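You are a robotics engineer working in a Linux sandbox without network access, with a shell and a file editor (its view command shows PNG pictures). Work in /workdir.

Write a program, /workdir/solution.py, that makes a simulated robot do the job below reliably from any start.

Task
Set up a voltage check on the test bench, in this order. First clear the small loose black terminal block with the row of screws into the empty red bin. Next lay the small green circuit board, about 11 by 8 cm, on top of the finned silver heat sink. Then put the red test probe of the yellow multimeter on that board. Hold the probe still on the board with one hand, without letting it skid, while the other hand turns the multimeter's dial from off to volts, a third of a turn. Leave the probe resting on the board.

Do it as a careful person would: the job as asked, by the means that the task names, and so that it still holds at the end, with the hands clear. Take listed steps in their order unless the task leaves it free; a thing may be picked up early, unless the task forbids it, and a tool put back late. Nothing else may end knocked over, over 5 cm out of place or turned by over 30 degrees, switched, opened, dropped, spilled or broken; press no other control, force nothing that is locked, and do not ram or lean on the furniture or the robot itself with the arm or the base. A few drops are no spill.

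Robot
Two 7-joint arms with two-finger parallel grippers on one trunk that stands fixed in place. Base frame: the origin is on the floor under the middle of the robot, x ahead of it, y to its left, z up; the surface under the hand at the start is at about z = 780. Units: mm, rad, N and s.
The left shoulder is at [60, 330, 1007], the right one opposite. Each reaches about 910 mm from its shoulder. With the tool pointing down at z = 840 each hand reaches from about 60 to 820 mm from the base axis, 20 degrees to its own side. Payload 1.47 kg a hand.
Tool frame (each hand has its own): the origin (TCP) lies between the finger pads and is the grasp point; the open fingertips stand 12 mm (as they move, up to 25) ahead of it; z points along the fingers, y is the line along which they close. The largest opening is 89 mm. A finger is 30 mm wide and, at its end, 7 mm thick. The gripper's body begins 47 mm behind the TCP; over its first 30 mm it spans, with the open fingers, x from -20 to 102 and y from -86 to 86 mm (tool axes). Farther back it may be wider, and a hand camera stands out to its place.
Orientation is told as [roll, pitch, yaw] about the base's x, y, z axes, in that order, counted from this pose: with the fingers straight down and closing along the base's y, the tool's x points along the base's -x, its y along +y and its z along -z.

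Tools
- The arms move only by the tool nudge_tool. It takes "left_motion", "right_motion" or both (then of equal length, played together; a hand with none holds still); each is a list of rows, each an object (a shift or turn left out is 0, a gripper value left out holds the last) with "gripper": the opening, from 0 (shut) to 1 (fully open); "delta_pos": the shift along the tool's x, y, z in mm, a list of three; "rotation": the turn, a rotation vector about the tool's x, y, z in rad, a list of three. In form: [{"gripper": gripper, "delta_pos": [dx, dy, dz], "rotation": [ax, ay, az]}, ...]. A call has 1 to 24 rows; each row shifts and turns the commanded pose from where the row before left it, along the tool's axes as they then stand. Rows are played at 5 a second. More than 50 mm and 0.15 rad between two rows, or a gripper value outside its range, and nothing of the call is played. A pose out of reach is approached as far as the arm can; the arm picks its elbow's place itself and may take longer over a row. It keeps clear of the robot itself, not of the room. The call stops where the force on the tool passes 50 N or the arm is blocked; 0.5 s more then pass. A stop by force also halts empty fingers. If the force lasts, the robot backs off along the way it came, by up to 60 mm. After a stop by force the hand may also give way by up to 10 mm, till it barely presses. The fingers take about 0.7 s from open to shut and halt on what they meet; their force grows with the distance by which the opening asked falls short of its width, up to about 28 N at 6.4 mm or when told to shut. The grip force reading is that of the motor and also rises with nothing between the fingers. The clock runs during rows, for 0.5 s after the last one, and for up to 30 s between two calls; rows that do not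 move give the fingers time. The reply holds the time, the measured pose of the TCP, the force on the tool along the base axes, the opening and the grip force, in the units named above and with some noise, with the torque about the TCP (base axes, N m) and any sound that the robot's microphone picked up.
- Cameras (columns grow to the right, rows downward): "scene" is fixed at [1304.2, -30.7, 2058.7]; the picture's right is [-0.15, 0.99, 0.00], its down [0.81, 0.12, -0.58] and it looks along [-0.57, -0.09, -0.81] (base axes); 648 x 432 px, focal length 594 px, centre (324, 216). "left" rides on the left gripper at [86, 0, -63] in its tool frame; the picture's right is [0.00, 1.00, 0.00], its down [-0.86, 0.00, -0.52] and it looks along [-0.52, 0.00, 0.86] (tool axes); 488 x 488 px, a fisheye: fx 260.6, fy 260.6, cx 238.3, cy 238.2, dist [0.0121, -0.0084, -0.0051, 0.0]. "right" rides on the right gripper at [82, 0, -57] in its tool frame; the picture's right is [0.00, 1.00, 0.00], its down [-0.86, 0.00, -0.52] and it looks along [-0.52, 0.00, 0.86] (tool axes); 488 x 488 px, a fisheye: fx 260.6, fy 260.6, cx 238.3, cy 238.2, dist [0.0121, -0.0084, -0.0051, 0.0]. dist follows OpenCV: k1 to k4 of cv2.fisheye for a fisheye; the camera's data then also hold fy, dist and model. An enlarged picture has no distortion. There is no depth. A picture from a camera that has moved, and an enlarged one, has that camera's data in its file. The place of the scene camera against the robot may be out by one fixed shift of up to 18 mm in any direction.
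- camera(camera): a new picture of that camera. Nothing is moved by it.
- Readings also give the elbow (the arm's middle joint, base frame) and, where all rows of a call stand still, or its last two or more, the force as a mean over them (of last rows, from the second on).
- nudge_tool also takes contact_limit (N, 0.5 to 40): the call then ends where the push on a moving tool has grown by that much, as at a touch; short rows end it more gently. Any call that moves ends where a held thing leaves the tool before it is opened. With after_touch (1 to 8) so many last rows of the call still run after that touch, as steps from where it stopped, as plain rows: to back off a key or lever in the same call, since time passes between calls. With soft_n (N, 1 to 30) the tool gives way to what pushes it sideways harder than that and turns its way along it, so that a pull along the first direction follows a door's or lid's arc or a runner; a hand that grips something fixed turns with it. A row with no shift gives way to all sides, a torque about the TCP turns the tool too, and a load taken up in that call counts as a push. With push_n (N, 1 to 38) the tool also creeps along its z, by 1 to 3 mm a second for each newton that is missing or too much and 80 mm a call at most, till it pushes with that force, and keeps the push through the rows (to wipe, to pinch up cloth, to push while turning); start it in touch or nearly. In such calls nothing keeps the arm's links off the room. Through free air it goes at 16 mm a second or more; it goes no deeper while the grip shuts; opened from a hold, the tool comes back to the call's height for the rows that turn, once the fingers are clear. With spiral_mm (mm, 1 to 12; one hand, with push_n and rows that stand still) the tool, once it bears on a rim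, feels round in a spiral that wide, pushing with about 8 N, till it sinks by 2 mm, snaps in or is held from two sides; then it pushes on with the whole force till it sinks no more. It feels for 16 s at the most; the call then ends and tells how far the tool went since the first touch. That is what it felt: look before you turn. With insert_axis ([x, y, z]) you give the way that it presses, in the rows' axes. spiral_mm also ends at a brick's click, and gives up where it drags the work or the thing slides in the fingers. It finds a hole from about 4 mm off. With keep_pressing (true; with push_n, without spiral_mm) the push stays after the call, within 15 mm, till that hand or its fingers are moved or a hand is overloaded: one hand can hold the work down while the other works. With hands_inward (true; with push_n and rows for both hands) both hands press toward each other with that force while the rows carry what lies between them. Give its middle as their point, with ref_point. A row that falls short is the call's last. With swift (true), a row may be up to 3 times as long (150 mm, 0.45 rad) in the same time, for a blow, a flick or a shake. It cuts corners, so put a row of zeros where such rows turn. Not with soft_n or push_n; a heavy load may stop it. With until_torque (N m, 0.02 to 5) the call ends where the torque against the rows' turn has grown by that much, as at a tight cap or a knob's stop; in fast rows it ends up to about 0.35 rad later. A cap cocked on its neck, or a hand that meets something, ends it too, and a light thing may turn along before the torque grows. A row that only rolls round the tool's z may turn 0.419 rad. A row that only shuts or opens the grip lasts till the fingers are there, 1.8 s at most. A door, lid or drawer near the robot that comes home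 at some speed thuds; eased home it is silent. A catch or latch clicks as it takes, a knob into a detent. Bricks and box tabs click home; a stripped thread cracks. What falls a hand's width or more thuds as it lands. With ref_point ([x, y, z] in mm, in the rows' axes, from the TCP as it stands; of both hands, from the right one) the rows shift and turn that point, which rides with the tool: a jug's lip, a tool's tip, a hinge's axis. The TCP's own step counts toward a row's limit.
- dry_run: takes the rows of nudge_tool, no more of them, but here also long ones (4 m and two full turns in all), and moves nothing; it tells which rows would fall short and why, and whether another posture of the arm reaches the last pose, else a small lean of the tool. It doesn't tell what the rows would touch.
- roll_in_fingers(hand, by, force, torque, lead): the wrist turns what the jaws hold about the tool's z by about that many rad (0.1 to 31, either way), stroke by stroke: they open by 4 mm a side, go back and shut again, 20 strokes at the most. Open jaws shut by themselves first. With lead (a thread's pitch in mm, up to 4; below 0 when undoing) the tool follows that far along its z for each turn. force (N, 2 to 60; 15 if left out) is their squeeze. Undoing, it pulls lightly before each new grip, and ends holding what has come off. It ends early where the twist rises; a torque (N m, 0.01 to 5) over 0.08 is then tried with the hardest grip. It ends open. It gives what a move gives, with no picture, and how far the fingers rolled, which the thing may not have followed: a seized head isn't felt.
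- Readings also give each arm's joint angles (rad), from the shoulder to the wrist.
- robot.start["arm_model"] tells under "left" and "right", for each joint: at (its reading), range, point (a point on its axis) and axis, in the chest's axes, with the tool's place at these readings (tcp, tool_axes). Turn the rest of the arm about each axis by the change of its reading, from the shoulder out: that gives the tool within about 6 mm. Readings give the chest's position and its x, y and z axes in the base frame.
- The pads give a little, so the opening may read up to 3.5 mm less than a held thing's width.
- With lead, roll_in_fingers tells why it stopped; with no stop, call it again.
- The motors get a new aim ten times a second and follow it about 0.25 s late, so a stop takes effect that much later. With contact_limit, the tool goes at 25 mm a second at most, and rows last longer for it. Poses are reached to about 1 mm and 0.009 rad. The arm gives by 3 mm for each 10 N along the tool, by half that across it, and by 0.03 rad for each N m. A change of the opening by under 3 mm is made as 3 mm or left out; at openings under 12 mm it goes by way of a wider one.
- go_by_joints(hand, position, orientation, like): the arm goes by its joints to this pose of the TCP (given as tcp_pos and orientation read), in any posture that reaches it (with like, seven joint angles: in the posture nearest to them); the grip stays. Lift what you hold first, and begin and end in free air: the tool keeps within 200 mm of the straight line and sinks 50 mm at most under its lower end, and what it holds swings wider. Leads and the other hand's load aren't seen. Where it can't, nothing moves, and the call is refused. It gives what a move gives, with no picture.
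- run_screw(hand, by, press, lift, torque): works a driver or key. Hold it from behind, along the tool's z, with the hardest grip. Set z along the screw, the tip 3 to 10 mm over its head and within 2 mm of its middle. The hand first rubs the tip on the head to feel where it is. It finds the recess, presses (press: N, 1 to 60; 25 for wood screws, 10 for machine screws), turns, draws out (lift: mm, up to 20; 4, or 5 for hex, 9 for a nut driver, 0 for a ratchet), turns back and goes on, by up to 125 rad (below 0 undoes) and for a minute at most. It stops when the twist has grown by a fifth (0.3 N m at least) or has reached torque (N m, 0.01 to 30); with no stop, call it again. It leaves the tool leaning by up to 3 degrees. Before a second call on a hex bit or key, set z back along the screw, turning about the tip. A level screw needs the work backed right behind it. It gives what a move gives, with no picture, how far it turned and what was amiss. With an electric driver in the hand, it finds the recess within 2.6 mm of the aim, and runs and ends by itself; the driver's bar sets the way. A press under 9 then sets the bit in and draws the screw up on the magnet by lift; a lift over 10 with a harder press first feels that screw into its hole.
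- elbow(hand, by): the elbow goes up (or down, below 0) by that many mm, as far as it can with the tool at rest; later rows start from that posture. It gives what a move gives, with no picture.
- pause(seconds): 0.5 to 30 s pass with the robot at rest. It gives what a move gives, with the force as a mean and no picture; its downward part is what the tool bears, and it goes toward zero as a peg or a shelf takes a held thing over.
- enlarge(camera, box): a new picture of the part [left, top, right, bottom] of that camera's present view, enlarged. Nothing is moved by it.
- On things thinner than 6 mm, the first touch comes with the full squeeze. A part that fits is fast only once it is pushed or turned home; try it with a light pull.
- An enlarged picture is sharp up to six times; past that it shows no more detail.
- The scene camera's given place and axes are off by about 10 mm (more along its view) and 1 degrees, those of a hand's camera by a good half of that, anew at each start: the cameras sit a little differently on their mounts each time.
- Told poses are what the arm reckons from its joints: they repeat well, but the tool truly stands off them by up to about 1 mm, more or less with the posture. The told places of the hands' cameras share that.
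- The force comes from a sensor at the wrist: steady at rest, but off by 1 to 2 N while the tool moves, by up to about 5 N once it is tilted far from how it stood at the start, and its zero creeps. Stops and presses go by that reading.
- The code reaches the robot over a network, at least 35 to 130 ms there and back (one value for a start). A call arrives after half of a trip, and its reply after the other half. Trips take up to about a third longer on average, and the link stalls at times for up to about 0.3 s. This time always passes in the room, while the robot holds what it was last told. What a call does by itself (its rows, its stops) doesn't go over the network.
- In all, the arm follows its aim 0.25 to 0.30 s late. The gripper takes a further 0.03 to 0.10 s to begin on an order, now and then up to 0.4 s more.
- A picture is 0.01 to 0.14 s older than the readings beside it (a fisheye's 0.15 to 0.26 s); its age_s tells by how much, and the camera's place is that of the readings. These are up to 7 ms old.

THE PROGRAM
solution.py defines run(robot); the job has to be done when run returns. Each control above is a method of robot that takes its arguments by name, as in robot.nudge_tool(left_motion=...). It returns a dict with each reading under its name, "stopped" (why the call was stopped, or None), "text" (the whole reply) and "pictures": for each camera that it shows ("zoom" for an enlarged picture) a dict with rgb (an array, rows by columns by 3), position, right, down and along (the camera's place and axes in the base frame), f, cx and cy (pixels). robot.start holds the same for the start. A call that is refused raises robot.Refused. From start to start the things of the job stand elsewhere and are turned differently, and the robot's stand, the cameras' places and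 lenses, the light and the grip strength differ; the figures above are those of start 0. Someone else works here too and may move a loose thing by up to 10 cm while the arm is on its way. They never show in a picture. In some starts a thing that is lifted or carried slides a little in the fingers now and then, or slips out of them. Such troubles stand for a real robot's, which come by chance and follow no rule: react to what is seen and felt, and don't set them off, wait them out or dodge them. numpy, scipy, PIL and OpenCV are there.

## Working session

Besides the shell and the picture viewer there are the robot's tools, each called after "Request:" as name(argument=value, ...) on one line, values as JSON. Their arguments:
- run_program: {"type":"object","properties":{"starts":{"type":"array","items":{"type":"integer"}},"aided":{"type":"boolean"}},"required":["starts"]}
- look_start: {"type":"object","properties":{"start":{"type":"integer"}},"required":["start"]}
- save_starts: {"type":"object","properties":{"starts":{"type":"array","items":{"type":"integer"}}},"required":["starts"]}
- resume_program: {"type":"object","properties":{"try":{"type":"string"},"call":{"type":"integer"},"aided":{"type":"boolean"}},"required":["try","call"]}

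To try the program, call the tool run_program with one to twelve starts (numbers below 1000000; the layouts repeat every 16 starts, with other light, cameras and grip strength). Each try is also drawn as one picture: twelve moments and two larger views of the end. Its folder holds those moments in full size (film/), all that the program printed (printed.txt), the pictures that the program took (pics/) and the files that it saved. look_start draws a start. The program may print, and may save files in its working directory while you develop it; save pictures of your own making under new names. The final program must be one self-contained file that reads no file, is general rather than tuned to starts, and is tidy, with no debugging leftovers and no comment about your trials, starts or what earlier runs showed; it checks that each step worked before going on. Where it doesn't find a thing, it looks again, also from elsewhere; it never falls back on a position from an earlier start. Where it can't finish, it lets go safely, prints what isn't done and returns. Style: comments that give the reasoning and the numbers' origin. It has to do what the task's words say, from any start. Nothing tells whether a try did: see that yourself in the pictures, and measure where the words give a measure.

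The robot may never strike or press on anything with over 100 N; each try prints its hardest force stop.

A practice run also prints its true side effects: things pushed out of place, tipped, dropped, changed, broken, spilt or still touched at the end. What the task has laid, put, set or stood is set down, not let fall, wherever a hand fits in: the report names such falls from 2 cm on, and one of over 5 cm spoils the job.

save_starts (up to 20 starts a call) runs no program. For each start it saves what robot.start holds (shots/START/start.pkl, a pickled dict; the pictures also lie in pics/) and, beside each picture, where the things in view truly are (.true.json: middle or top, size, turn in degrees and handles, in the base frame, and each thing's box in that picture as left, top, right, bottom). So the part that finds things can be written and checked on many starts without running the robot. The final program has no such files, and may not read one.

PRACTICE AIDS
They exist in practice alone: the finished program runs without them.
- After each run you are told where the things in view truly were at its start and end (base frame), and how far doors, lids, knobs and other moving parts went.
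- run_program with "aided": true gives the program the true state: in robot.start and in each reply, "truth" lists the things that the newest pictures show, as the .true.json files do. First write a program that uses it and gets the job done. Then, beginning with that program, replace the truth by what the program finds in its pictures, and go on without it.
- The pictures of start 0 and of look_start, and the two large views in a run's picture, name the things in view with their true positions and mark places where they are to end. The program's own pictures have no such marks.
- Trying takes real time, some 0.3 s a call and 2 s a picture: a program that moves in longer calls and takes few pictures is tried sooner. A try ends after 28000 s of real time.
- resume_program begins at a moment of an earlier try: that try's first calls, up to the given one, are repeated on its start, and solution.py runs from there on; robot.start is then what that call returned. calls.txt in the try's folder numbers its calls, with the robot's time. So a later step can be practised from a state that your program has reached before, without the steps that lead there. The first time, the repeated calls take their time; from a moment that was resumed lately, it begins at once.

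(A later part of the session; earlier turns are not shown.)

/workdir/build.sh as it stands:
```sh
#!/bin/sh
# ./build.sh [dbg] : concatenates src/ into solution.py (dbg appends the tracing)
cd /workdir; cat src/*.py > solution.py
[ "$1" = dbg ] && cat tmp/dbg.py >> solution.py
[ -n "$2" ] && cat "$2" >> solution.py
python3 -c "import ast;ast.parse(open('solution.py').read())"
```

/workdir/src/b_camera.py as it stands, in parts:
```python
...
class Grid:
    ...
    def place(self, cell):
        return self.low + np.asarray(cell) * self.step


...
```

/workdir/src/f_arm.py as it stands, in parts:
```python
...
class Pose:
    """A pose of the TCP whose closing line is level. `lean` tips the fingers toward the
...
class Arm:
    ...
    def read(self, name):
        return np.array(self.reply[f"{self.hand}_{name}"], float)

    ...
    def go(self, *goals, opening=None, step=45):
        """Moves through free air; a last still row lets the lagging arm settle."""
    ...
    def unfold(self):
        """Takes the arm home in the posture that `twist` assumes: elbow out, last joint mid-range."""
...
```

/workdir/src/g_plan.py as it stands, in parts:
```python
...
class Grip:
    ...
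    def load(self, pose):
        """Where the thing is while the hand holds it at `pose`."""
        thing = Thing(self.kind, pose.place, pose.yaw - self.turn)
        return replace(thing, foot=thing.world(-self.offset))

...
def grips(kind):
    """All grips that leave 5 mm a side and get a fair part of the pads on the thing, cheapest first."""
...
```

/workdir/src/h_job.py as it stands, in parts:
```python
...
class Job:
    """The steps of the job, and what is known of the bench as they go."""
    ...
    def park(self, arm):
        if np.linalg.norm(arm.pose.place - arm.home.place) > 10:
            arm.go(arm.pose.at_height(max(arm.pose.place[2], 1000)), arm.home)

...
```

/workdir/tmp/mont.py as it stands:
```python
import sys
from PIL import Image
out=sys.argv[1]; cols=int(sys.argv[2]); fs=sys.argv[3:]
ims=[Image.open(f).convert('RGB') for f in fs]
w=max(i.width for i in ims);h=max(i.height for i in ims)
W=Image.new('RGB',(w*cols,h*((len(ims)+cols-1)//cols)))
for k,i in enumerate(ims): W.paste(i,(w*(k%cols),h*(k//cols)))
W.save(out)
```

View /workdir/tmp/m.png

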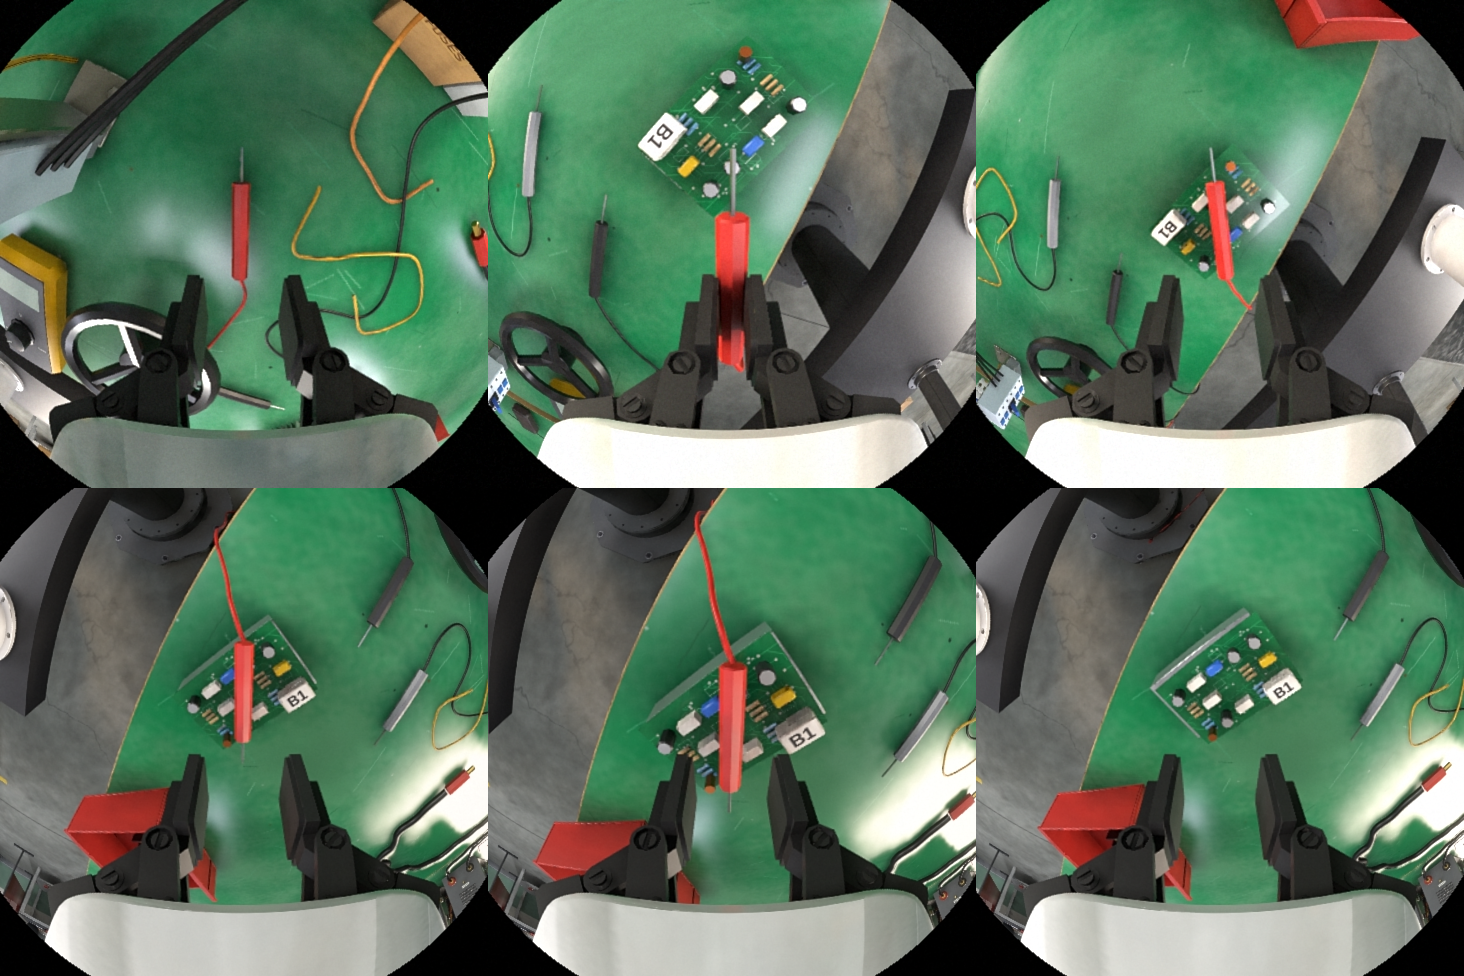

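```bash
cd /workdir && grep DRY runs/011_start51/log.txt | sed -n '11,13p;22,24p' | cut -c1-230; grep -v picture runs/011_start57/log.txt | cut -c1-170 | sed -n '2,22p;/plan_move \[probe/,/probe_is_held/p'; grep -B6 -A1 "left the tool; the" runs/010_start47/log.txt | cut -c1-150 | head -12
```

```text
 134.7 #85 DRY left hand would fall short: row 5, 6 (row 5: joint 1 at its end (1 is at the shoulder); short by 157.0 mm and 0.559 rad; another posture of the arm reaches the last pose)
 134.7 #86 DRY left hand would fall short: row 5, 6 (row 5: joint 1 at its end (1 is at the shoulder); short by 158.0 mm and 0.454 rad; another posture of the arm reaches the last pose)
 134.7 #87 DRY left hand would fall short: row 5, 6 (row 5: joint 1 at its end (1 is at the shoulder); short by 173.0 mm and 0.035 rad; another posture of the arm reaches the last pose)
 161.4 #111 DRY right hand would fall short: row 2, 3, 4, 5, 6 (row 2: the arm would meet the other arm; short by 86.0 mm and 0.436 rad; another posture of the arm reaches the last pose)
 161.4 #112 DRY left hand would fall short: row 4, 5 (row 4: joint 1 at its end (1 is at the shoulder); short by 102.0 mm and 0.838 rad; another posture of the arm reaches the last pose)
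 161.4 #113 DRY left hand would fall short: row 4, 5 (row 4: joint 1 at its end (1 is at the shoulder); short by 103.0 mm and 0.628 rad; another posture of the arm reaches the last pose)
  33.9 #21 plan_move [block . [right] []] -> [P(1.0 right G(t90 l10 s0 k0 o89) block(580,-442,784,95 m0.00 s0.00)) True] 
  49.8 #23 find [block right] -> block(638,-251,780,142 m0.75 s1.00) 
  49.8 #24 plan_move [block . [right] []] -> [P(1.0 right G(t90 l10 s0 k0 o89) block(580,-442,784,95 m0.00 s0.00)) True] 
  53.1 #26 confirm [block right] -> False block(620,-258,780,142 m0.60 s1.00)
  54.5 #27 recover [right] -> None 
  54.5 #28 plan_move [block . [right] [P(1.0 right G(t90 l10 s0 k0 o89) block(580,-442,784,95 m0.00 s0.00))]] -> [P(1.1 right G(t0 l17 s0 k0 o52) block(580,-442,784,-175 
  59.3 #30 find [block right] -> block(611,-304,780,142 m0.34 s0.94) 
  59.3 #31 plan_move [block . [right] [P(1.0 right G(t90 l10 s0 k0 o89) block(580,-442,784,95 m0.00 s0.00))]] -> [P(4.6 right G(t0 l0 s-12 k30 o74) block(580,-442,784,-17
  62.8 #33 find [block right] -> block(574,-277,780,143 m0.66 s1.00) 
  62.8 #34 plan_move [block . [right] [P(1.0 right G(t90 l10 s0 k0 o89) block(580,-442,784,95 m0.00 s0.00))]] -> [P(2.1 right G(t0 l10 s34 k0 o52) block(580,-442,784,-175
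  66.8 #36 find [block right] -> block(575,-278,780,144 m0.84 s1.00) 
  66.8 #37 plan_move [block . [right] [P(1.0 right G(t90 l10 s0 k0 o89) block(580,-442,784,95 m0.00 s0.00))]] -> [P(2.5 right G(t0 l17 s12 k-15 o61) block(580,-442,784,-1
  71.4 #39 confirm [block right] -> True block(574,-279,780,143 m0.84 s1.00)
  75.7 #41 feel [(561,-268,811.7,128,17) 4] -> False right at (561,-269,812.0,128,17) o60.8 F[ 0.7 -0.6 -0.2]
  77.3 #42 set_fingers [0] -> None right at (561,-269,812.3,128,17) o29.9 F[ 0.5 -0.4 -0.1]
  78.5 #43 lift [right] -> None 
  82.0 #45 confirm [bin right] -> True bin(584,-442,780,-86 m0.71 s0.90)
  82.0 #45 aim [right bin . block(580,-442,784,-175 m0.00 s0.00)] -> block(584,-442,784,-175 m0.00 s0.00) 
  87.9 #47 feel [(568,-444,807.7,-175,17) 2] -> True right at (570,-444,820.4,-175,17) o29.9 F[ 0.2 -1.2  0.6]
  89.5 #48 set_fingers [61] -> None right at (569,-444,819.9,-175,17) o61.1 F[ 0.3 -1.  -0.3]
  92.0 #51 find [block right] -> block(584,-442,780,5 m0.74 s1.00) 
 137.7 #87 plan_move [probe . [right left] []] -> [P(3.7 right G(t180 l0 s-43 k15 o44) probe(439,-60,836,-63 m0.00 s0.00)) True] 
 143.5 #89 find [probe right] -> probe(444,23,780,-3 m0.69 s1.00) 
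 143.5 #90 plan_move [probe . [right] []] -> [P(3.7 right G(t180 l0 s-43 k15 o44) probe(439,-60,836,-63 m0.00 s0.00)) True] 
 146.6 #92 confirm [probe right] -> True probe(447,22,780,-4 m0.72 s1.00)
 150.3 #94 feel [(490,19,807.2,-169,0) 4] -> False right at (489,20,807.1,-168,-0) o44.5 F[ 0.1  0.2 -0.1]
 151.9 #95 set_fingers [0] -> None right at (489,19,806.9,-168,-0) o13.3 F[ 0.1  0.2 -0.2]
 153.1 #96 lift [right] -> None 
 156.8 #98 confirm [board right] -> True board(444,-69,816,102 m0.82 s0.95)
 156.8 #98 aim [right board . probe(439,-60,836,-63 m0.00 s0.00)] -> probe(440,-63,836,-63 m0.00 s0.00) 
 162.8 #100 feel [(460,-101,855.2,117,0) 2] -> True right at (459,-100,862.9,117,-0) o13.3 F[0.1 0.1 0.3]
 164.4 #101 set_fingers [44] -> None right at (459,-100,862.9,117,0) o43.9 F[-0.1  0.  -0.2]
 167.0 #104 find [probe right] -> probe(439,-61,836,-62 m0.69 s1.00) 
 169.7 #106 find [probe right] -> probe(438,-60,836,-61 m0.72 s1.00) 
 172.0 #108 confirm [probe right] -> True probe(438,-61,836,-62 m0.70 s1.00)
 175.8 #110 feel [(438,-61,863.2,118,0) 4] -> False right at (438,-61,863.4,118,0) o35.9 F[-0.1  0.1  0. ]
 177.4 #111 set_fingers [0] -> None right at (438,-61,863.3,118,0) o12.7 F[0.  0.2 0.3]
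 181.0 #113 probe_is_held [] -> True 
  47.0 #24 plan_move [block . [right] []] -> [P(1.9 right G(t90 l24 s0 k0 o89) block(508,-538,784,35 m0.00 s0.00)) True] 
  49.6 #26 picture 10 camera right
  49.6 #26 confirm [block right] -> True block(808,-497,780,48 m0.68 s1.00)
  53.9 #28 feel [(807,-496,807.0,138,24) 4] -> False right at (807,-496,806.3,138,24) o88.8 F[-0.7  0.3 -0.1]
  56.0 #29 set_fingers [0] -> None right at (807,-496,808.1,138,24) o69.9 F[-0.1 -0.2  2.6]
  57.2 #30 lift [right] -> None 
  58.9 #31 STOP stopped in row 4 (right hand): the held thing left the tool; the commanded pose is now the measured one
  58.9 #31 aim [right bin . block(508,-538,784,35 m0.00 s0.00)] !! the right arm didn't get where it should (stopped in row 4 (right hand): the held t
  60.7 #32 set_fingers [88.8] -> None right at (807,-496,900.2,138,24) o88.8 F[-1.1  0.2 -0.2]
```

```bash
cd /workdir && python3 -c "
import pickle
for s in (16,19,23):
    d=pickle.load(open(f'shots/{s}/start.pkl','rb'))
    if s==16:
        for h in ('left','right'):
            m=d['arm_model'][h]
            print(h, m if not isinstance(m,dict) else '')
            for k,v in m.items():
                if isinstance(v,list) and isinstance(v[0],dict):
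                    for j in v: print('  ',j)
                else: print('  ',k,v)
    print(s,d['left_joint angles'],d['right_joint angles'], d['left_tcp_pos'])
"; grep DRY runs/011_start51/log.txt | awk '{print $1, $3,$4, $11,$12,$13,$14,$15,$16,$17,$18}' | sort | uniq -c | sort -k2n | head -30
```

```text
     10 122.3 DRY left 8 (row 7: the arm would meet the
     10 134.7 DRY left 6 (row 5: joint 1 at its end
      2 161.4 DRY right 3, 4, 5 (row 2: the arm would
      2 161.4 DRY right 4, 5, 6, 7 (row 3: the arm
      3 161.4 DRY left 5 (row 4: joint 1 at its end
      5 161.4 DRY right 3, 4, 5, 6 (row 2: the arm
      4 165.3 DRY left 7 (row 6: joint 1 at its end
      6 165.3 DRY left 5 (row 4: joint 1 at its end
      2 187.1 DRY right 3, 4, 5 (row 2: the arm would
      3 187.1 DRY left 5 (row 4: joint 1 at its end
      7 187.1 DRY right 4, 5, 6, 7 (row 3: the arm
      1 190.9 DRY left 3, 7, 8 (row 2: joint 1 at
      1 190.9 DRY left 6 (row 5: joint 1 at its end
      2 190.9 DRY left 5, 6 (row 4: joint 1 at its
      3 190.9 DRY left 5 (row 4: joint 1 at its end
      3 190.9 DRY left 7 (row 6: joint 1 at its end
      2 213.1 DRY right 3, 4, 5 (row 2: the arm would
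      3 213.1 DRY left 5 (row 4: joint 1 at its end
      7 213.1 DRY right 4, 5, 6, 7 (row 3: the arm
      1 217.0 DRY left 3, 7, 8 (row 2: joint 1 at
      3 217.0 DRY left 8 (row 7: joint 1 at its end
      6 217.0 DRY left 5 (row 4: joint 1 at its end
      1 238.6 DRY left 5 (row 4: joint 1 at its end
      1 238.6 DRY right 3, 4, 5 (row 2: the arm would
      2 238.6 DRY left 5, 6 (row 4: joint 1 at its
      4 238.6 DRY right 3, 4, 5, 6 (row 2: the arm
      4 238.6 DRY right 3, 4, 5, 6, 7 (row 2: the
      1 242.4 DRY left 3, 7, 8 (row 2: joint 1 at
      1 242.4 DRY left 6 (row 5: joint 1 at its end
      2 242.4 DRY left 5, 6 (row 4: joint 1 at itsTraceback (most recent call last):
  File "<string>", line 4, in <module>
    d=pickle.load(open(f'shots/{s}/start.pkl','rb'))
                  ~~~~^^^^^^^^^^^^^^^^^^^^^^^^^^^^^
FileNotFoundError: [Errno 2] No such file or directory: 'shots/16/start.pkl'
```

```bash
cd /workdir && ls shots data; python3 -c "
import pickle,glob
fs=sorted(glob.glob('shots/*/start.pkl'))
for i,f in enumerate(fs):
    d=pickle.load(open(f,'rb'))
    if i==0:
        for h in ('left','right'):
            m=d['arm_model'][h]
            print(h, m if not isinstance(m,dict) else '')
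            for k,v in m.items():
                if isinstance(v,list) and isinstance(v[0],dict):
                    for j in v: print('  ',j)
                else: print('  ',k,v)
    print(f,d['left_joint angles'],d['right_joint angles'], d['left_tcp_pos'])
"
```

```text
data:
16.pkl
17.pkl
18.pkl
19.pkl
20.pkl
21.pkl
22.pkl
23.pkl
24.pkl
25.pkl
26.pkl
27.pkl
28.pkl
29.pkl
30.pkl
31.pkl
mounts.pk
mounts_old.pk

shots:
0
1
10
11
12
13
14
15
2
3
4
5
6
7
8
9
left 
   at [0.77266, -0.18361, -0.08622, 1.73643, -0.01641, 1.58825, -2.45481]
   range [[-3.05433, 3.05433], [-2.02458, 2.05949], [-3.05433, 3.05433], [-0.05236, 3.15905], [-3.05433, 3.05433], [-1.65806, 3.10669], [-3.05433, 3.05433]]
   point [[60.0, 330.0, 0.0], [60.0, 330.0, 0.0], [21.7, 367.3, 288.1], [61.7, 334.7, 297.6], [326.0, 119.1, 381.0], [326.0, 119.1, 381.0], [384.8, 71.0, 284.0]]
   axis [[0.0, 0.0, -1.0], [0.698, 0.7161, 0.0], [0.1308, -0.1275, -0.9832], [0.6348, 0.7725, -0.0157], [-0.7727, 0.6346, -0.0173], [0.6347, 0.7728, 0.0006], [-0.0002, -0.0006, 1.0]]
   slides [False, False, False, False, False, False, False]
   tcp [384.8, 71.1, 134.2]
   tool_axes [[-1.0, 0.0008, -0.0002], [0.0008, 1.0, 0.0006], [0.0002, 0.0006, -1.0]]
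right 
   at [1.2994, -0.86586, -0.67108, 2.12058, -0.50091, 1.74044, -2.4103]
   range [[-3.05433, 3.05433], [-2.02458, 2.05949], [-3.05433, 3.05433], [-0.05236, 3.15905], [-3.05433, 3.05433], [-1.65806, 3.10669], [-3.05433, 3.05433]]
   point [[60.0, -330.0, 0.0], [60.0, -330.0, 0.0], [0.2, -545.0, 189.9], [38.8, -528.1, 221.2], [306.3, -338.1, 346.4], [306.3, -338.1, 346.4], [362.9, -287.3, 249.5]]
   axis [[0.0, 0.0, 1.0], [-0.9634, 0.2681, 0.0], [-0.2042, -0.7337, 0.648], [-0.6464, 0.5982, 0.4736], [0.7335, 0.6581, 0.17], [-0.6679, 0.7443, 0.0005], [0.0005, 0.0012, -1.0]]
   slides [False, False, False, False, False, False, False]
   tcp [363.0, -287.1, 99.7]
   tool_axes [[-1.0, 0.0, -0.0005], [0.0, 1.0, 0.0012], [0.0005, 0.0012, -1.0]]
shots/0/start.pkl [0.773, -0.183, -0.086, 1.737, -0.016, 1.588, -2.456] [1.3, -0.866, -0.672, 2.121, -0.501, 1.74, -2.41] [384.7, 71.2, 1141.3]
shots/1/start.pkl [0.85, -0.257, -0.173, 1.936, -0.044, 1.457, -2.454] [-0.548, -0.19, -0.367, 1.573, -0.07, 1.747, 2.222] [381.8, 87.0, 1095.4]
shots/10/start.pkl [0.712, -0.333, -0.103, 1.862, -0.037, 1.609, -2.532] [1.346, -0.661, -0.737, 2.059, -0.428, 1.602, -2.431] [370.4, 128.1, 1145.5]
shots/11/start.pkl [0.696, -0.325, -0.079, 1.981, -0.026, 1.485, -2.519] [1.131, -0.728, -0.414, 1.981, -0.279, 1.834, -2.403] [374.2, 115.5, 1101.9]
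shots/12/start.pkl [0.646, -0.145, 0.063, 1.834, 0.009, 1.452, -2.435] [1.278, -0.857, -0.618, 2.012, -0.473, 1.852, -2.44] [388.9, 44.9, 1094.2]
shots/13/start.pkl [0.726, -0.26, -0.094, 1.742, -0.024, 1.66, -2.508] [-0.764, -0.264, -0.15, 1.941, -0.04, 1.461, 2.236] [376.1, 108.8, 1164.0]
shots/14/start.pkl [1.11, -0.382, -0.414, 2.009, -0.152, 1.485, -2.407] [1.189, -0.609, -0.48, 2.082, -0.267, 1.611, -2.368] [372.7, 121.6, 1097.3]
shots/15/start.pkl [0.527, 0.115, 0.136, 1.48, -0.016, 1.546, -2.477] [-1.077, -0.674, 0.522, 1.92, 0.326, 1.813, 2.567] [462.1, 23.2, 1114.8]
shots/2/start.pkl [0.866, -0.276, -0.197, 1.908, -0.054, 1.506, -2.461] [1.182, -0.609, -0.449, 1.902, -0.257, 1.792, -2.393] [379.3, 97.3, 1111.2]
shots/3/start.pkl [0.918, -0.297, -0.246, 1.946, -0.07, 1.485, -2.452] [-0.67, -0.253, -0.192, 1.864, -0.047, 1.527, 2.285] [378.0, 101.9, 1102.6]
shots/4/start.pkl [0.773, -0.232, -0.103, 1.834, -0.024, 1.538, -2.468] [1.316, -0.845, -0.672, 2.082, -0.49, 1.754, -2.412] [382.1, 84.0, 1123.2]
shots/5/start.pkl [0.815, -0.356, -0.195, 1.82, -0.068, 1.672, -2.517] [-0.794, -0.255, -0.056, 1.902, -0.014, 1.494, 2.295] [365.1, 141.5, 1164.2]
shots/6/start.pkl [0.775, -0.236, -0.12, 1.723, -0.028, 1.653, -2.485] [-0.749, -0.265, -0.145, 1.962, -0.038, 1.442, 2.257] [378.8, 97.8, 1162.6]
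shots/7/start.pkl [0.681, -0.276, -0.049, 1.862, -0.014, 1.553, -2.51] [1.168, -0.613, -0.445, 1.955, -0.255, 1.749, -2.391] [377.5, 102.7, 1128.2]
shots/8/start.pkl [1.103, -0.442, -0.415, 2.004, -0.173, 1.546, -2.416] [1.471, -0.7, -0.794, 2.028, -0.48, 1.639, -2.365] [364.4, 142.5, 1113.9]
shots/9/start.pkl [1.131, -0.463, -0.428, 1.901, -0.187, 1.665, -2.416] [-0.763, -0.251, -0.035, 1.881, -0.009, 1.511, 2.347] [358.2, 157.4, 1151.9]
```

```bash
cd /workdir
cat > tmp/x_posture.py <<'E'

def run(robot):
    job = Job(robot)
    tests = {"left": [(430,150,1040,10,15),(660,130,1020,165,25),(671,123,930,-161,0),(458,-198,930,113,0),(436,-217,930,60,10),(463,220,980,177,0),(463,220,980,58,0),(520,280,1020,260,15)],
             "right": [(430,-170,1040,0,15),(700,-340,1020,-180,25),(846,-384,900,166,24),(500,-600,920,97,0),(440,-60,930,118,0),(520,60,930,-169,0),(400,-200,930,-78,0),(600,0,930,-60,10)]}
    likes = {"A":[1.5,-0.7,-0.9,2.1,-0.55,1.4,-1.7],"B":[-1.64,0.7,2.24,2.1,-0.55,1.4,-1.7],"C":[0,-0.25,0,1.9,0,1.5,-2.1]}
    for arm in (job.left, job.right): arm.unfold()
    for arm in (job.left, job.right):
        for name, like in likes.items():
            try:
                arm.reply = robot.go_by_joints(hand=arm.hand, position=arm.home.place.tolist(), orientation=[0,0,np.radians(arm.home.yaw)], like=like)
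            except robot.Refused as e:
                print(arm.hand, name, "refused", e); continue
            out=[f"{arm.hand} {name} home {np.round(arm.read('joint angles'),1).tolist()}"]
            for x,y,z,yaw,lean in tests[arm.hand]:
                try: arm.go(Pose(np.array([x,y,z],float),yaw,lean)); ok=""
                except Setback as e: ok="FAIL"
                out.append(f"  {x},{y},{yaw}: {' '.join('%.1f'%v for v in arm.read('joint angles'))} e{np.round(arm.read('elbow')).astype(int).tolist()} t{arm.reply['t']:.0f} {ok}")
            job.park(arm)
            out.append(f"  home {np.round(arm.read('joint angles'),1).tolist()}")
            open("log.txt","a").write("\n".join(out)+"\n")
E
./build.sh x tmp/x_posture.py
```

```text
(no output)
```

Request:
run_program(starts=[51], aided=true)

```text
start 51: the program ran to its end; ended at 216 s after 73 calls; force stops 0; side effects: none; picture: runs/012_start51/film.png
truly, at the start (base frame, mm): terminal block middle [779.0, -365.0, 792.0], turned -11.0 degrees; red reject bin top [545.0, -496.0, 784.0], turned 70.0 degrees; control board middle [640.0, -217.0, 790.0], turned -2.0 degrees; heat sink middle [459.0, -196.0, 798.0], turned -105.0 degrees; test probe middle [686.0, 130.0, 787.0], turned 20.0 degrees; multimeter dial middle [463.0, 270.0, 833.0], turned to 0.0 degrees (shut 0.0, open 240.0); load bank handwheel middle [540.0, 133.0, 828.0], turned to 0.0 degrees (shut 0.0, open 180.0); multimeter middle [478.0, 274.0, 800.0], turned -78.0 degrees; test probe middle [514.0, -26.0, 787.0], turned -85.0 degrees; bench breaker lever middle [650.0, 296.0, 877.0], turned to 60.0 degrees (shut 0.0, open 60.0); probe lead middle [390.0, 159.0, 693.0]; probe lead middle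 [367.0, 169.0, 693.0]; parts bin middle [545.0, -496.0, 817.0], turned 70.0 degrees; scope probe middle [618.0, -106.0, 787.0], turned -82.0 degrees
truly, at the end (base frame, mm): terminal block middle [779.0, -365.0, 792.0], turned -11.0 degrees; red reject bin top [545.0, -496.0, 784.0], turned 70.0 degrees; control board middle [640.0, -217.0, 790.0], turned -2.0 degrees; heat sink middle [459.0, -196.0, 798.0], turned -105.0 degrees; test probe middle [686.0, 130.0, 787.0], turned 20.0 degrees; multimeter dial middle [463.0, 270.0, 833.0], turned to 0.0 degrees (shut 0.0, open 240.0); multimeter middle [478.0, 274.0, 800.0], turned -78.0 degrees; parts bin middle [545.0, -496.0, 817.0], turned 70.0 degrees; bench breaker lever middle [650.0, 296.0, 877.0], turned to 60.0 degrees (shut 0.0, open 60.0); load bank handwheel middle [540.0, 133.0, 828.0], turned to 0.0 degrees (shut 0.0, open 180.0); probe lead middle [367.0, 169.0, 693.0]; probe lead middle [390.0, 159.0, 693.0]; bit case middle [680.0, 555.0, 794.0], turned -85.0 degrees
truly, parts that move: multimeter dial turns from 0 (shut) to 240 (open) degrees: 0 at the start, 0 to 0 on the way, 0 at the end; load bank handwheel turns from 0 (shut) to 180 (open) degrees: 0 at the start, 0 to 0 on the way, 0 at the end; bench breaker lever turns from 0 (shut) to 60 (open) degrees: 60 at the start, 60 to 60 on the way, 60 at the end; meter box range dial turns from 0 (shut) to 240 (open) degrees: 0 at the start, 0 to 0 on the way, 0 at the end; meter box power switch turns from 0 (shut) to 60 (open) degrees: 60 at the start, 60 to 60 on the way, 60 at the end
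```

```bash
cd /workdir && cat $(ls -d runs/*/ | tail -1)log.txt
```

```text
left A home [1.3, -0.9, -0.8, 2.2, -0.6, 1.6, -1.5]
  430,150,10: 2.1 -0.7 -1.3 1.8 -0.5 1.7 -2.1 e[195, 460, 1238] t10 
  660,130,165: 2.6 -0.4 -2.2 1.8 -0.5 0.8 0.4 e[194, 354, 1272] t15 
  671,123,-161: 3.0 -0.8 -2.3 1.2 -0.6 1.4 0.9 e[299, 333, 1184] t17 
  458,-198,113: 3.1 -1.2 -1.6 1.3 -1.2 1.7 0.7 e[335, 300, 1116] t20 FAIL
  436,-217,60: 3.1 -1.2 -1.6 1.3 -1.2 1.7 0.6 e[337, 300, 1112] t21 FAIL
  463,220,177: 2.0 -1.2 -1.1 2.1 -1.0 1.7 1.0 e[218, 552, 1127] t24 
  463,220,58: 2.2 -1.5 -1.0 2.1 -1.2 2.0 -0.9 e[260, 545, 1057] t27 
  520,280,260: 2.0 -0.9 -1.3 1.9 -1.0 1.8 2.3 e[198, 500, 1209] t34 
  home [2.0, -1.6, -0.7, 2.1, -1.0, 2.3, -0.9]
left B home [-1.9, 0.9, 2.3, 2.2, -0.6, 1.6, -1.5]
  430,150,10: -1.0 0.7 1.8 1.8 -0.4 1.7 -2.1 e[191, 455, 1243] t48 
  660,130,165: -0.4 0.3 0.9 1.8 -0.4 0.8 0.3 e[190, 348, 1274] t53 
  671,123,-161: -0.1 0.7 0.6 1.2 -0.4 1.3 0.9 e[291, 315, 1195] t55 
  458,-198,113: 0.4 0.9 0.9 1.1 -0.7 1.4 0.0 e[267, 186, 1165] t58 
  436,-217,60: 0.3 1.0 1.1 1.2 -0.7 1.3 -0.8 e[288, 210, 1156] t60 
  463,220,177: -1.6 0.5 2.0 2.2 -0.4 1.2 0.6 e[101, 440, 1280] t64 
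  463,220,58: -1.3 0.9 1.9 2.1 -0.8 1.5 -1.2 e[165, 523, 1208] t68 
  520,280,260: -1.9 0.1 2.2 1.9 -0.3 1.3 1.8 e[103, 338, 1301] t74 
  home [-1.6, 1.2, 2.3, 2.1, -0.8, 1.9, -1.2]
left C home [0.3, -0.5, -0.2, 2.2, -0.1, 1.4, -2.0]
  430,150,10: 0.6 -0.0 -0.2 1.9 0.1 1.6 -2.6 e[98, 318, 1302] t87 
  660,130,165: 0.7 0.2 -0.4 1.8 0.1 0.7 0.0 e[162, 271, 1280] t92 
  671,123,-161: 0.6 0.7 -0.4 1.2 0.3 1.3 0.5 e[257, 224, 1204] t94 
  458,-198,113: 1.0 0.7 -0.1 1.1 0.0 1.3 -0.3 e[197, 140, 1190] t97 
  436,-217,60: 0.8 0.7 0.2 1.2 0.1 1.2 -1.2 e[208, 166, 1206] t99 
  463,220,177: 0.5 -0.2 -0.3 2.2 -0.1 1.1 0.3 e[64, 343, 1304] t104 
  463,220,58: 0.7 -0.2 -0.4 2.2 -0.1 1.1 -1.8 e[65, 353, 1304] t108 
  520,280,260: 0.3 -0.0 -0.1 2.0 -0.3 1.3 1.7 e[97, 322, 1302] t114 
  home [0.8, -0.6, -0.6, 2.2, -0.3, 1.5, -1.8]
right A home [1.1, -0.9, -0.9, 2.1, -0.7, 1.7, -1.8]
  430,-170,0: 2.0 -0.6 -1.3 1.8 -0.4 1.7 -2.3 e[179, -451, 1251] t124 
  700,-340,-180: 2.4 -0.3 -2.3 1.7 -0.4 0.7 0.2 e[183, -393, 1271] t130 
  846,-384,166: 2.8 -1.1 -2.5 0.9 -0.8 1.0 0.5 e[330, -393, 1115] t132 
  500,-600,97: 2.1 -0.2 -2.6 1.9 -0.1 1.0 1.0 e[136, -414, 1282] t134 
  440,-60,118: 2.4 -0.1 -1.8 2.1 -0.2 1.0 1.8 e[131, -323, 1296] t138 
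  520,60,-169: 3.1 -0.8 -2.0 1.4 -0.8 1.4 0.9 e[292, -299, 1191] t141 
  400,-200,-78: 1.8 -1.1 -1.2 2.4 -1.0 1.5 -0.6 e[170, -560, 1160] t144 
  600,0,-60: 2.9 -1.1 -1.7 1.3 -1.0 1.5 -1.1 e[334, -347, 1123] t146 
  home [1.4, -1.3, -0.9, 2.1, -0.9, 2.0, -1.5]
right B home [-2.0, 1.0, 2.2, 2.1, -0.7, 1.7, -1.7]
  430,-170,0: -1.0 0.8 1.9 1.8 -0.5 1.7 -2.2 e[198, -469, 1231] t157 
  700,-340,-180: -0.8 0.4 0.9 1.7 -0.4 0.8 0.2 e[185, -397, 1269] t162 
  846,-384,166: -0.3 1.0 0.6 0.9 -0.7 0.9 0.5 e[329, -388, 1119] t164 
  500,-600,97: -0.9 0.2 0.4 1.9 -0.1 1.0 1.0 e[142, -407, 1283] t167 
  440,-60,118: -0.5 0.1 1.1 2.1 -0.1 1.0 1.7 e[121, -308, 1298] t172 
  520,60,-169: -0.0 0.7 1.0 1.5 -0.7 1.3 0.9 e[277, -291, 1207] t175 
  400,-200,-78: -1.4 1.0 2.0 2.4 -0.9 1.4 -0.7 e[149, -545, 1193] t178 
  600,0,-60: -0.2 1.1 1.3 1.3 -0.9 1.5 -1.1 e[326, -342, 1140] t180 
  home [-1.8, 1.2, 2.2, 2.1, -0.9, 1.9, -1.6]
right C home [-0.1, -0.4, -0.2, 2.2, -0.1, 1.4, -2.4]
  430,-170,0: 0.3 -0.0 0.0 1.9 0.1 1.6 -2.8 e[96, -316, 1302] t190 
  700,-340,-180: 0.2 0.3 -0.3 1.7 0.1 0.7 -0.1 e[183, -315, 1278] t195 
  846,-384,166: 0.1 1.0 -0.3 0.9 0.2 0.8 0.1 e[331, -319, 1129] t198 
  500,-600,97: 0.1 0.3 -0.7 1.9 0.2 1.0 0.8 e[176, -349, 1280] t201 
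  440,-60,118: 0.7 0.0 -0.1 2.1 0.0 1.0 1.7 e[109, -294, 1299] t204 
  520,60,-169: 0.7 0.5 -0.0 1.5 0.0 1.2 0.5 e[198, -210, 1242] t207 
  400,-200,-78: 0.5 -0.3 -0.1 2.5 -0.0 1.0 -1.4 e[26, -355, 1302] t210 
  600,0,-60: 0.5 0.6 -0.0 1.3 0.2 1.2 -1.7 e[243, -231, 1220] t213 
  home [0.2, -0.4, -0.4, 2.2, -0.2, 1.4, -2.3]
```

```bash
cd /workdir && grep -v picture runs/011_start57/log.txt | cut -c1-150 | sed -n '23,48p'; for s in 49 60; do grep -v picture runs/011_start$s/log.txt | cut -c1-150 | sed -n '/plan_move \[probe/,$p' | grep -v -e meter -e dial -e recover; done
```

```text
  92.0 #52 plan_move [board . [right] []] -> [P(1.0 right G(t180 l0 s0 k0 o89) board(442,-66,816,102 m0.00 s0.00)) True] 
  95.5 #54 find [board right] -> board(671,-162,780,-0 m0.68 s1.00) 
  95.5 #55 plan_move [board . [right] []] -> [P(1.0 right G(t180 l0 s0 k0 o89) board(442,-66,816,102 m0.00 s0.00)) True] 
  98.0 #57 confirm [board right] -> True board(671,-161,780,-0 m0.77 s1.00)
 102.2 #59 feel [(671,-161,801.1,180,0) 4] -> False right at (672,-161,800.4,180,0) o88.9 F[ 0.1  0.2 -0.2]
 103.5 #60 set_fingers [0] -> None right at (672,-161,800.7,180,0) o74.9 F[ 0.3  0.  -0.2]
 104.7 #61 lift [right] -> None 
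 107.1 #62 STOP stopped in row 8 (right hand): the held thing left the tool; the commanded pose is now the measured one
 107.1 #62 aim [right sink . board(442,-66,816,102 m0.00 s0.00)] !! the right arm didn't get where it should (stopped in row 8 (right hand): the held 
 108.8 #63 set_fingers [88.8] -> None right at (588,-155,870.6,-140,0) o88.9 F[ 0.   0.  -0.2]
 111.2 #65 recover [right] -> None 
 111.2 #66 plan_move [board . [right] []] -> [P(0.8 right G(t180 l0 s0 k0 o89) board(442,-66,816,102 m0.00 s0.00)) True] 
 112.9 #68 find [board right] -> board(618,-155,780,34 m0.87 s1.00) 
 112.9 #69 plan_move [board . [right] []] -> [P(0.8 right G(t180 l0 s0 k0 o89) board(442,-66,816,102 m0.00 s0.00)) True] 
 115.4 #71 find [board right] -> board(618,-155,780,33 m0.80 s1.00) 
 115.4 #72 plan_move [board . [right] []] -> [P(0.8 right G(t180 l0 s0 k0 o89) board(442,-66,816,102 m0.00 s0.00)) True] 
 118.1 #74 confirm [board right] -> True board(619,-156,780,34 m0.78 s1.00)
 122.2 #76 feel [(619,-156,801.1,-146,0) 4] -> False right at (620,-156,800.4,-146,0) o88.9 F[ 0.2  0.1 -0.3]
 123.6 #77 set_fingers [0] -> None right at (620,-156,800.8,-146,0) o74.9 F[ 0.2  0.3 -0.2]
 124.8 #78 lift [right] -> None 
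 128.1 #80 confirm [sink right] -> True sink(441,-66,780,102 m0.61 s0.71)
 128.1 #80 aim [right sink . board(442,-66,816,102 m0.00 s0.00)] -> board(441,-66,816,102 m0.00 s0.00) 
 133.7 #82 feel [(441,-66,829.1,-78,0) 2] -> True right at (442,-66,841.4,-78,0) o74.9 F[ 0.1 -0.1  0.3]
 135.1 #83 set_fingers [88.8] -> None right at (442,-66,841.4,-78,0) o88.9 F[0. 0. 0.]
 137.7 #86 find [board right] -> board(442,-66,816,102 m0.90 s1.00) 
 137.7 #87 plan_move [probe . [right left] []] -> [P(3.7 right G(t180 l0 s-43 k15 o44) probe(439,-60,836,-63 m0.00 s0.00)) True] 
 102.3 #57 plan_move [probe . [right left] []] -> [P(0.9 right G(t0 l0 s12 k0 o36) probe(474,-193,836,-79 m0.00 s0.00)) True] 
 106.5 #59 find [probe right] -> probe(476,1,780,87 m0.90 s1.00) 
 106.5 #60 plan_move [probe . [right] []] -> [P(1.4 right G(t180 l0 s12 k0 o36) probe(472,-194,836,-64 m0.00 s0.00)) True] 
 109.7 #62 confirm [probe right] -> True probe(477,1,780,87 m0.87 s1.00)
 113.6 #64 feel [(476,-11,807.2,-93,0) 4] -> False right at (476,-11,807.1,-93,0) o35.6 F[0.1 0.1 0. ]
 115.2 #65 set_fingers [0] -> None right at (476,-12,807.0,-93,0) o13.3 F[-0.1  0.2  0.1]
 116.4 #66 lift [right] -> None 
 122.8 #69 confirm [board right] -> True board(475,-201,816,56 m0.74 s0.76)
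 122.8 #69 aim [right board . probe(472,-194,836,-64 m0.00 s0.00)] -> probe(472,-195,836,-64 m0.00 s0.00) 
 128.7 #71 feel [(467,-184,855.2,116,0) 2] -> True right at (468,-184,863.8,116,0) o12.7 F[-0.2  0.3  1.3]
 130.4 #72 set_fingers [36] -> None right at (468,-184,863.8,116,0) o35.9 F[0.1 0.1 0. ]
 133.0 #75 find [probe right] -> probe(474,-195,836,-63 m0.92 s1.00) 
 135.6 #77 find [probe right] -> probe(474,-194,836,-64 m0.92 s1.00) 
 138.0 #79 confirm [probe right] -> True probe(475,-196,836,-64 m0.75 s1.00)
 141.8 #81 feel [(475,-196,863.2,116,0) 4] -> False right at (474,-196,863.5,116,-0) o35.9 F[ 0.3 -0.1 -0.3]
 143.6 #82 set_fingers [0] -> None right at (475,-196,863.7,116,-0) o13.3 F[ 0.2  0.  -0.1]
 147.2 #84 probe_is_held [] -> True 
 155.2 #90 probe_is_held [] -> True 
 159.5 #92 feel [(513,221,849.9,-167,0) 4] -> False left at (513,220,850.5,-167,0) o60.8 F[0.2 0.  0.2]
 161.1 #93 set_fingers [0] -> None left at (513,220,850.5,-167,0) o39.3 F[ 0.1 -0.2  0.4]
 166.8 #95 set_fingers [61] -> None left at (513,221,850.5,72,0) o61.1 F[0.2 0.  0.2]
 173.2 #99 set_fingers [36] -> None right at (474,-196,861.5,116,-0) o35.9 F[ 0.5 -0.1 -0.3]
 175.8 #102 find [probe right] -> probe(475,-194,836,-63 m0.91 s1.00) 
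 104.0 #57 plan_move [probe . [right left] []] -> [P(3.8 right G(t180 l0 s43 k15 o44) probe(438,-227,836,-57 m0.00 s0.00)) True] 
 108.3 #59 find [probe right] -> probe(490,27,780,13 m0.70 s1.00) 
 108.3 #60 plan_move [probe . [right] []] -> [P(2.7 right G(t180 l0 s43 k0 o36) probe(438,-227,836,-57 m0.00 s0.00)) True] 
 111.6 #62 confirm [probe right] -> True probe(490,28,780,13 m0.55 s1.00)
 115.3 #64 feel [(448,18,807.2,-167,0) 4] -> False right at (448,19,808.2,-167,0) o36.0 F[-1.  -0.8  1.8]
 116.9 #65 set_fingers [0] -> None right at (448,19,808.8,-167,0) o13.2 F[0.3 1.2 2.2]
 122.1 #67 feel [(434,-60,815.9,-167,1) 5] -> False right at (435,-60,815.3,-167,1) o13.2 F[ 0.1  0.4 -0.4]
 122.1 #67 lift [right] -> None 
 125.5 #69 confirm [board right] -> True board(441,-231,816,34 m0.41 s0.43)
 125.5 #69 aim [right board . probe(438,-227,836,-57 m0.00 s0.00)] -> probe(438,-227,836,-57 m0.00 s0.00) 
 131.4 #71 feel [(415,-191,855.2,123,0) 2] -> True right at (416,-190,862.8,123,0) o12.7 F[-0.1  0.1 -0.6]
 133.0 #72 set_fingers [36] -> None right at (416,-190,862.9,123,0) o36.0 F[-0.1  0.2  0. ]
 135.5 #75 find [probe right] -> probe(439,-227,836,-55 m0.93 s1.00) 
 137.9 #77 find [probe right] -> probe(439,-227,836,-55 m0.92 s1.00) 
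 140.3 #79 confirm [probe right] -> True probe(439,-227,836,-55 m0.76 s1.00)
 144.0 #81 feel [(439,-227,863.2,125,0) 4] -> False right at (439,-227,862.5,125,-0) o36.0 F[ 0.  -0.1 -0.1]
 145.3 #82 set_fingers [0] -> None right at (439,-227,862.4,125,0) o13.2 F[ 0.1  0.2 -0.1]
 148.9 #84 probe_is_held [] -> True 
 157.2 #90 probe_is_held [] -> True 
 161.3 #92 feel [(462,220,849.9,177,0) 4] -> False left at (463,221,849.6,177,-0) o60.7 F[ 0.5 -0.4  0.1]
 162.9 #93 set_fingers [0] -> None left at (462,221,849.4,177,-0) o37.7 F[ 0.3 -0.7  0.3]
 168.4 #95 set_fingers [61] -> None left at (462,221,849.3,58,-0) o61.2 F[ 0.5 -0.4 -0.6]
 175.1 #99 set_fingers [36] -> None right at (439,-227,861.4,125,0) o36.0 F[ 0.1 -0.2 -0.2]
 177.6 #102 find [probe right] -> probe(438,-228,836,-54 m0.91 s1.00) 
```

```bash
cd /workdir/runs && pick(){ ls $1/pics/*.png | sed -n "$2p"; }; python3 ../tmp/mont.py /workdir/tmp/m.png 3 $(pick 011_start49 20) $(pick 011_start49 23) $(pick 011_start49 31) $(pick 011_start60 20) $(pick 011_start60 23) $(pick 011_start60 31)
```

```text
(no output)
```

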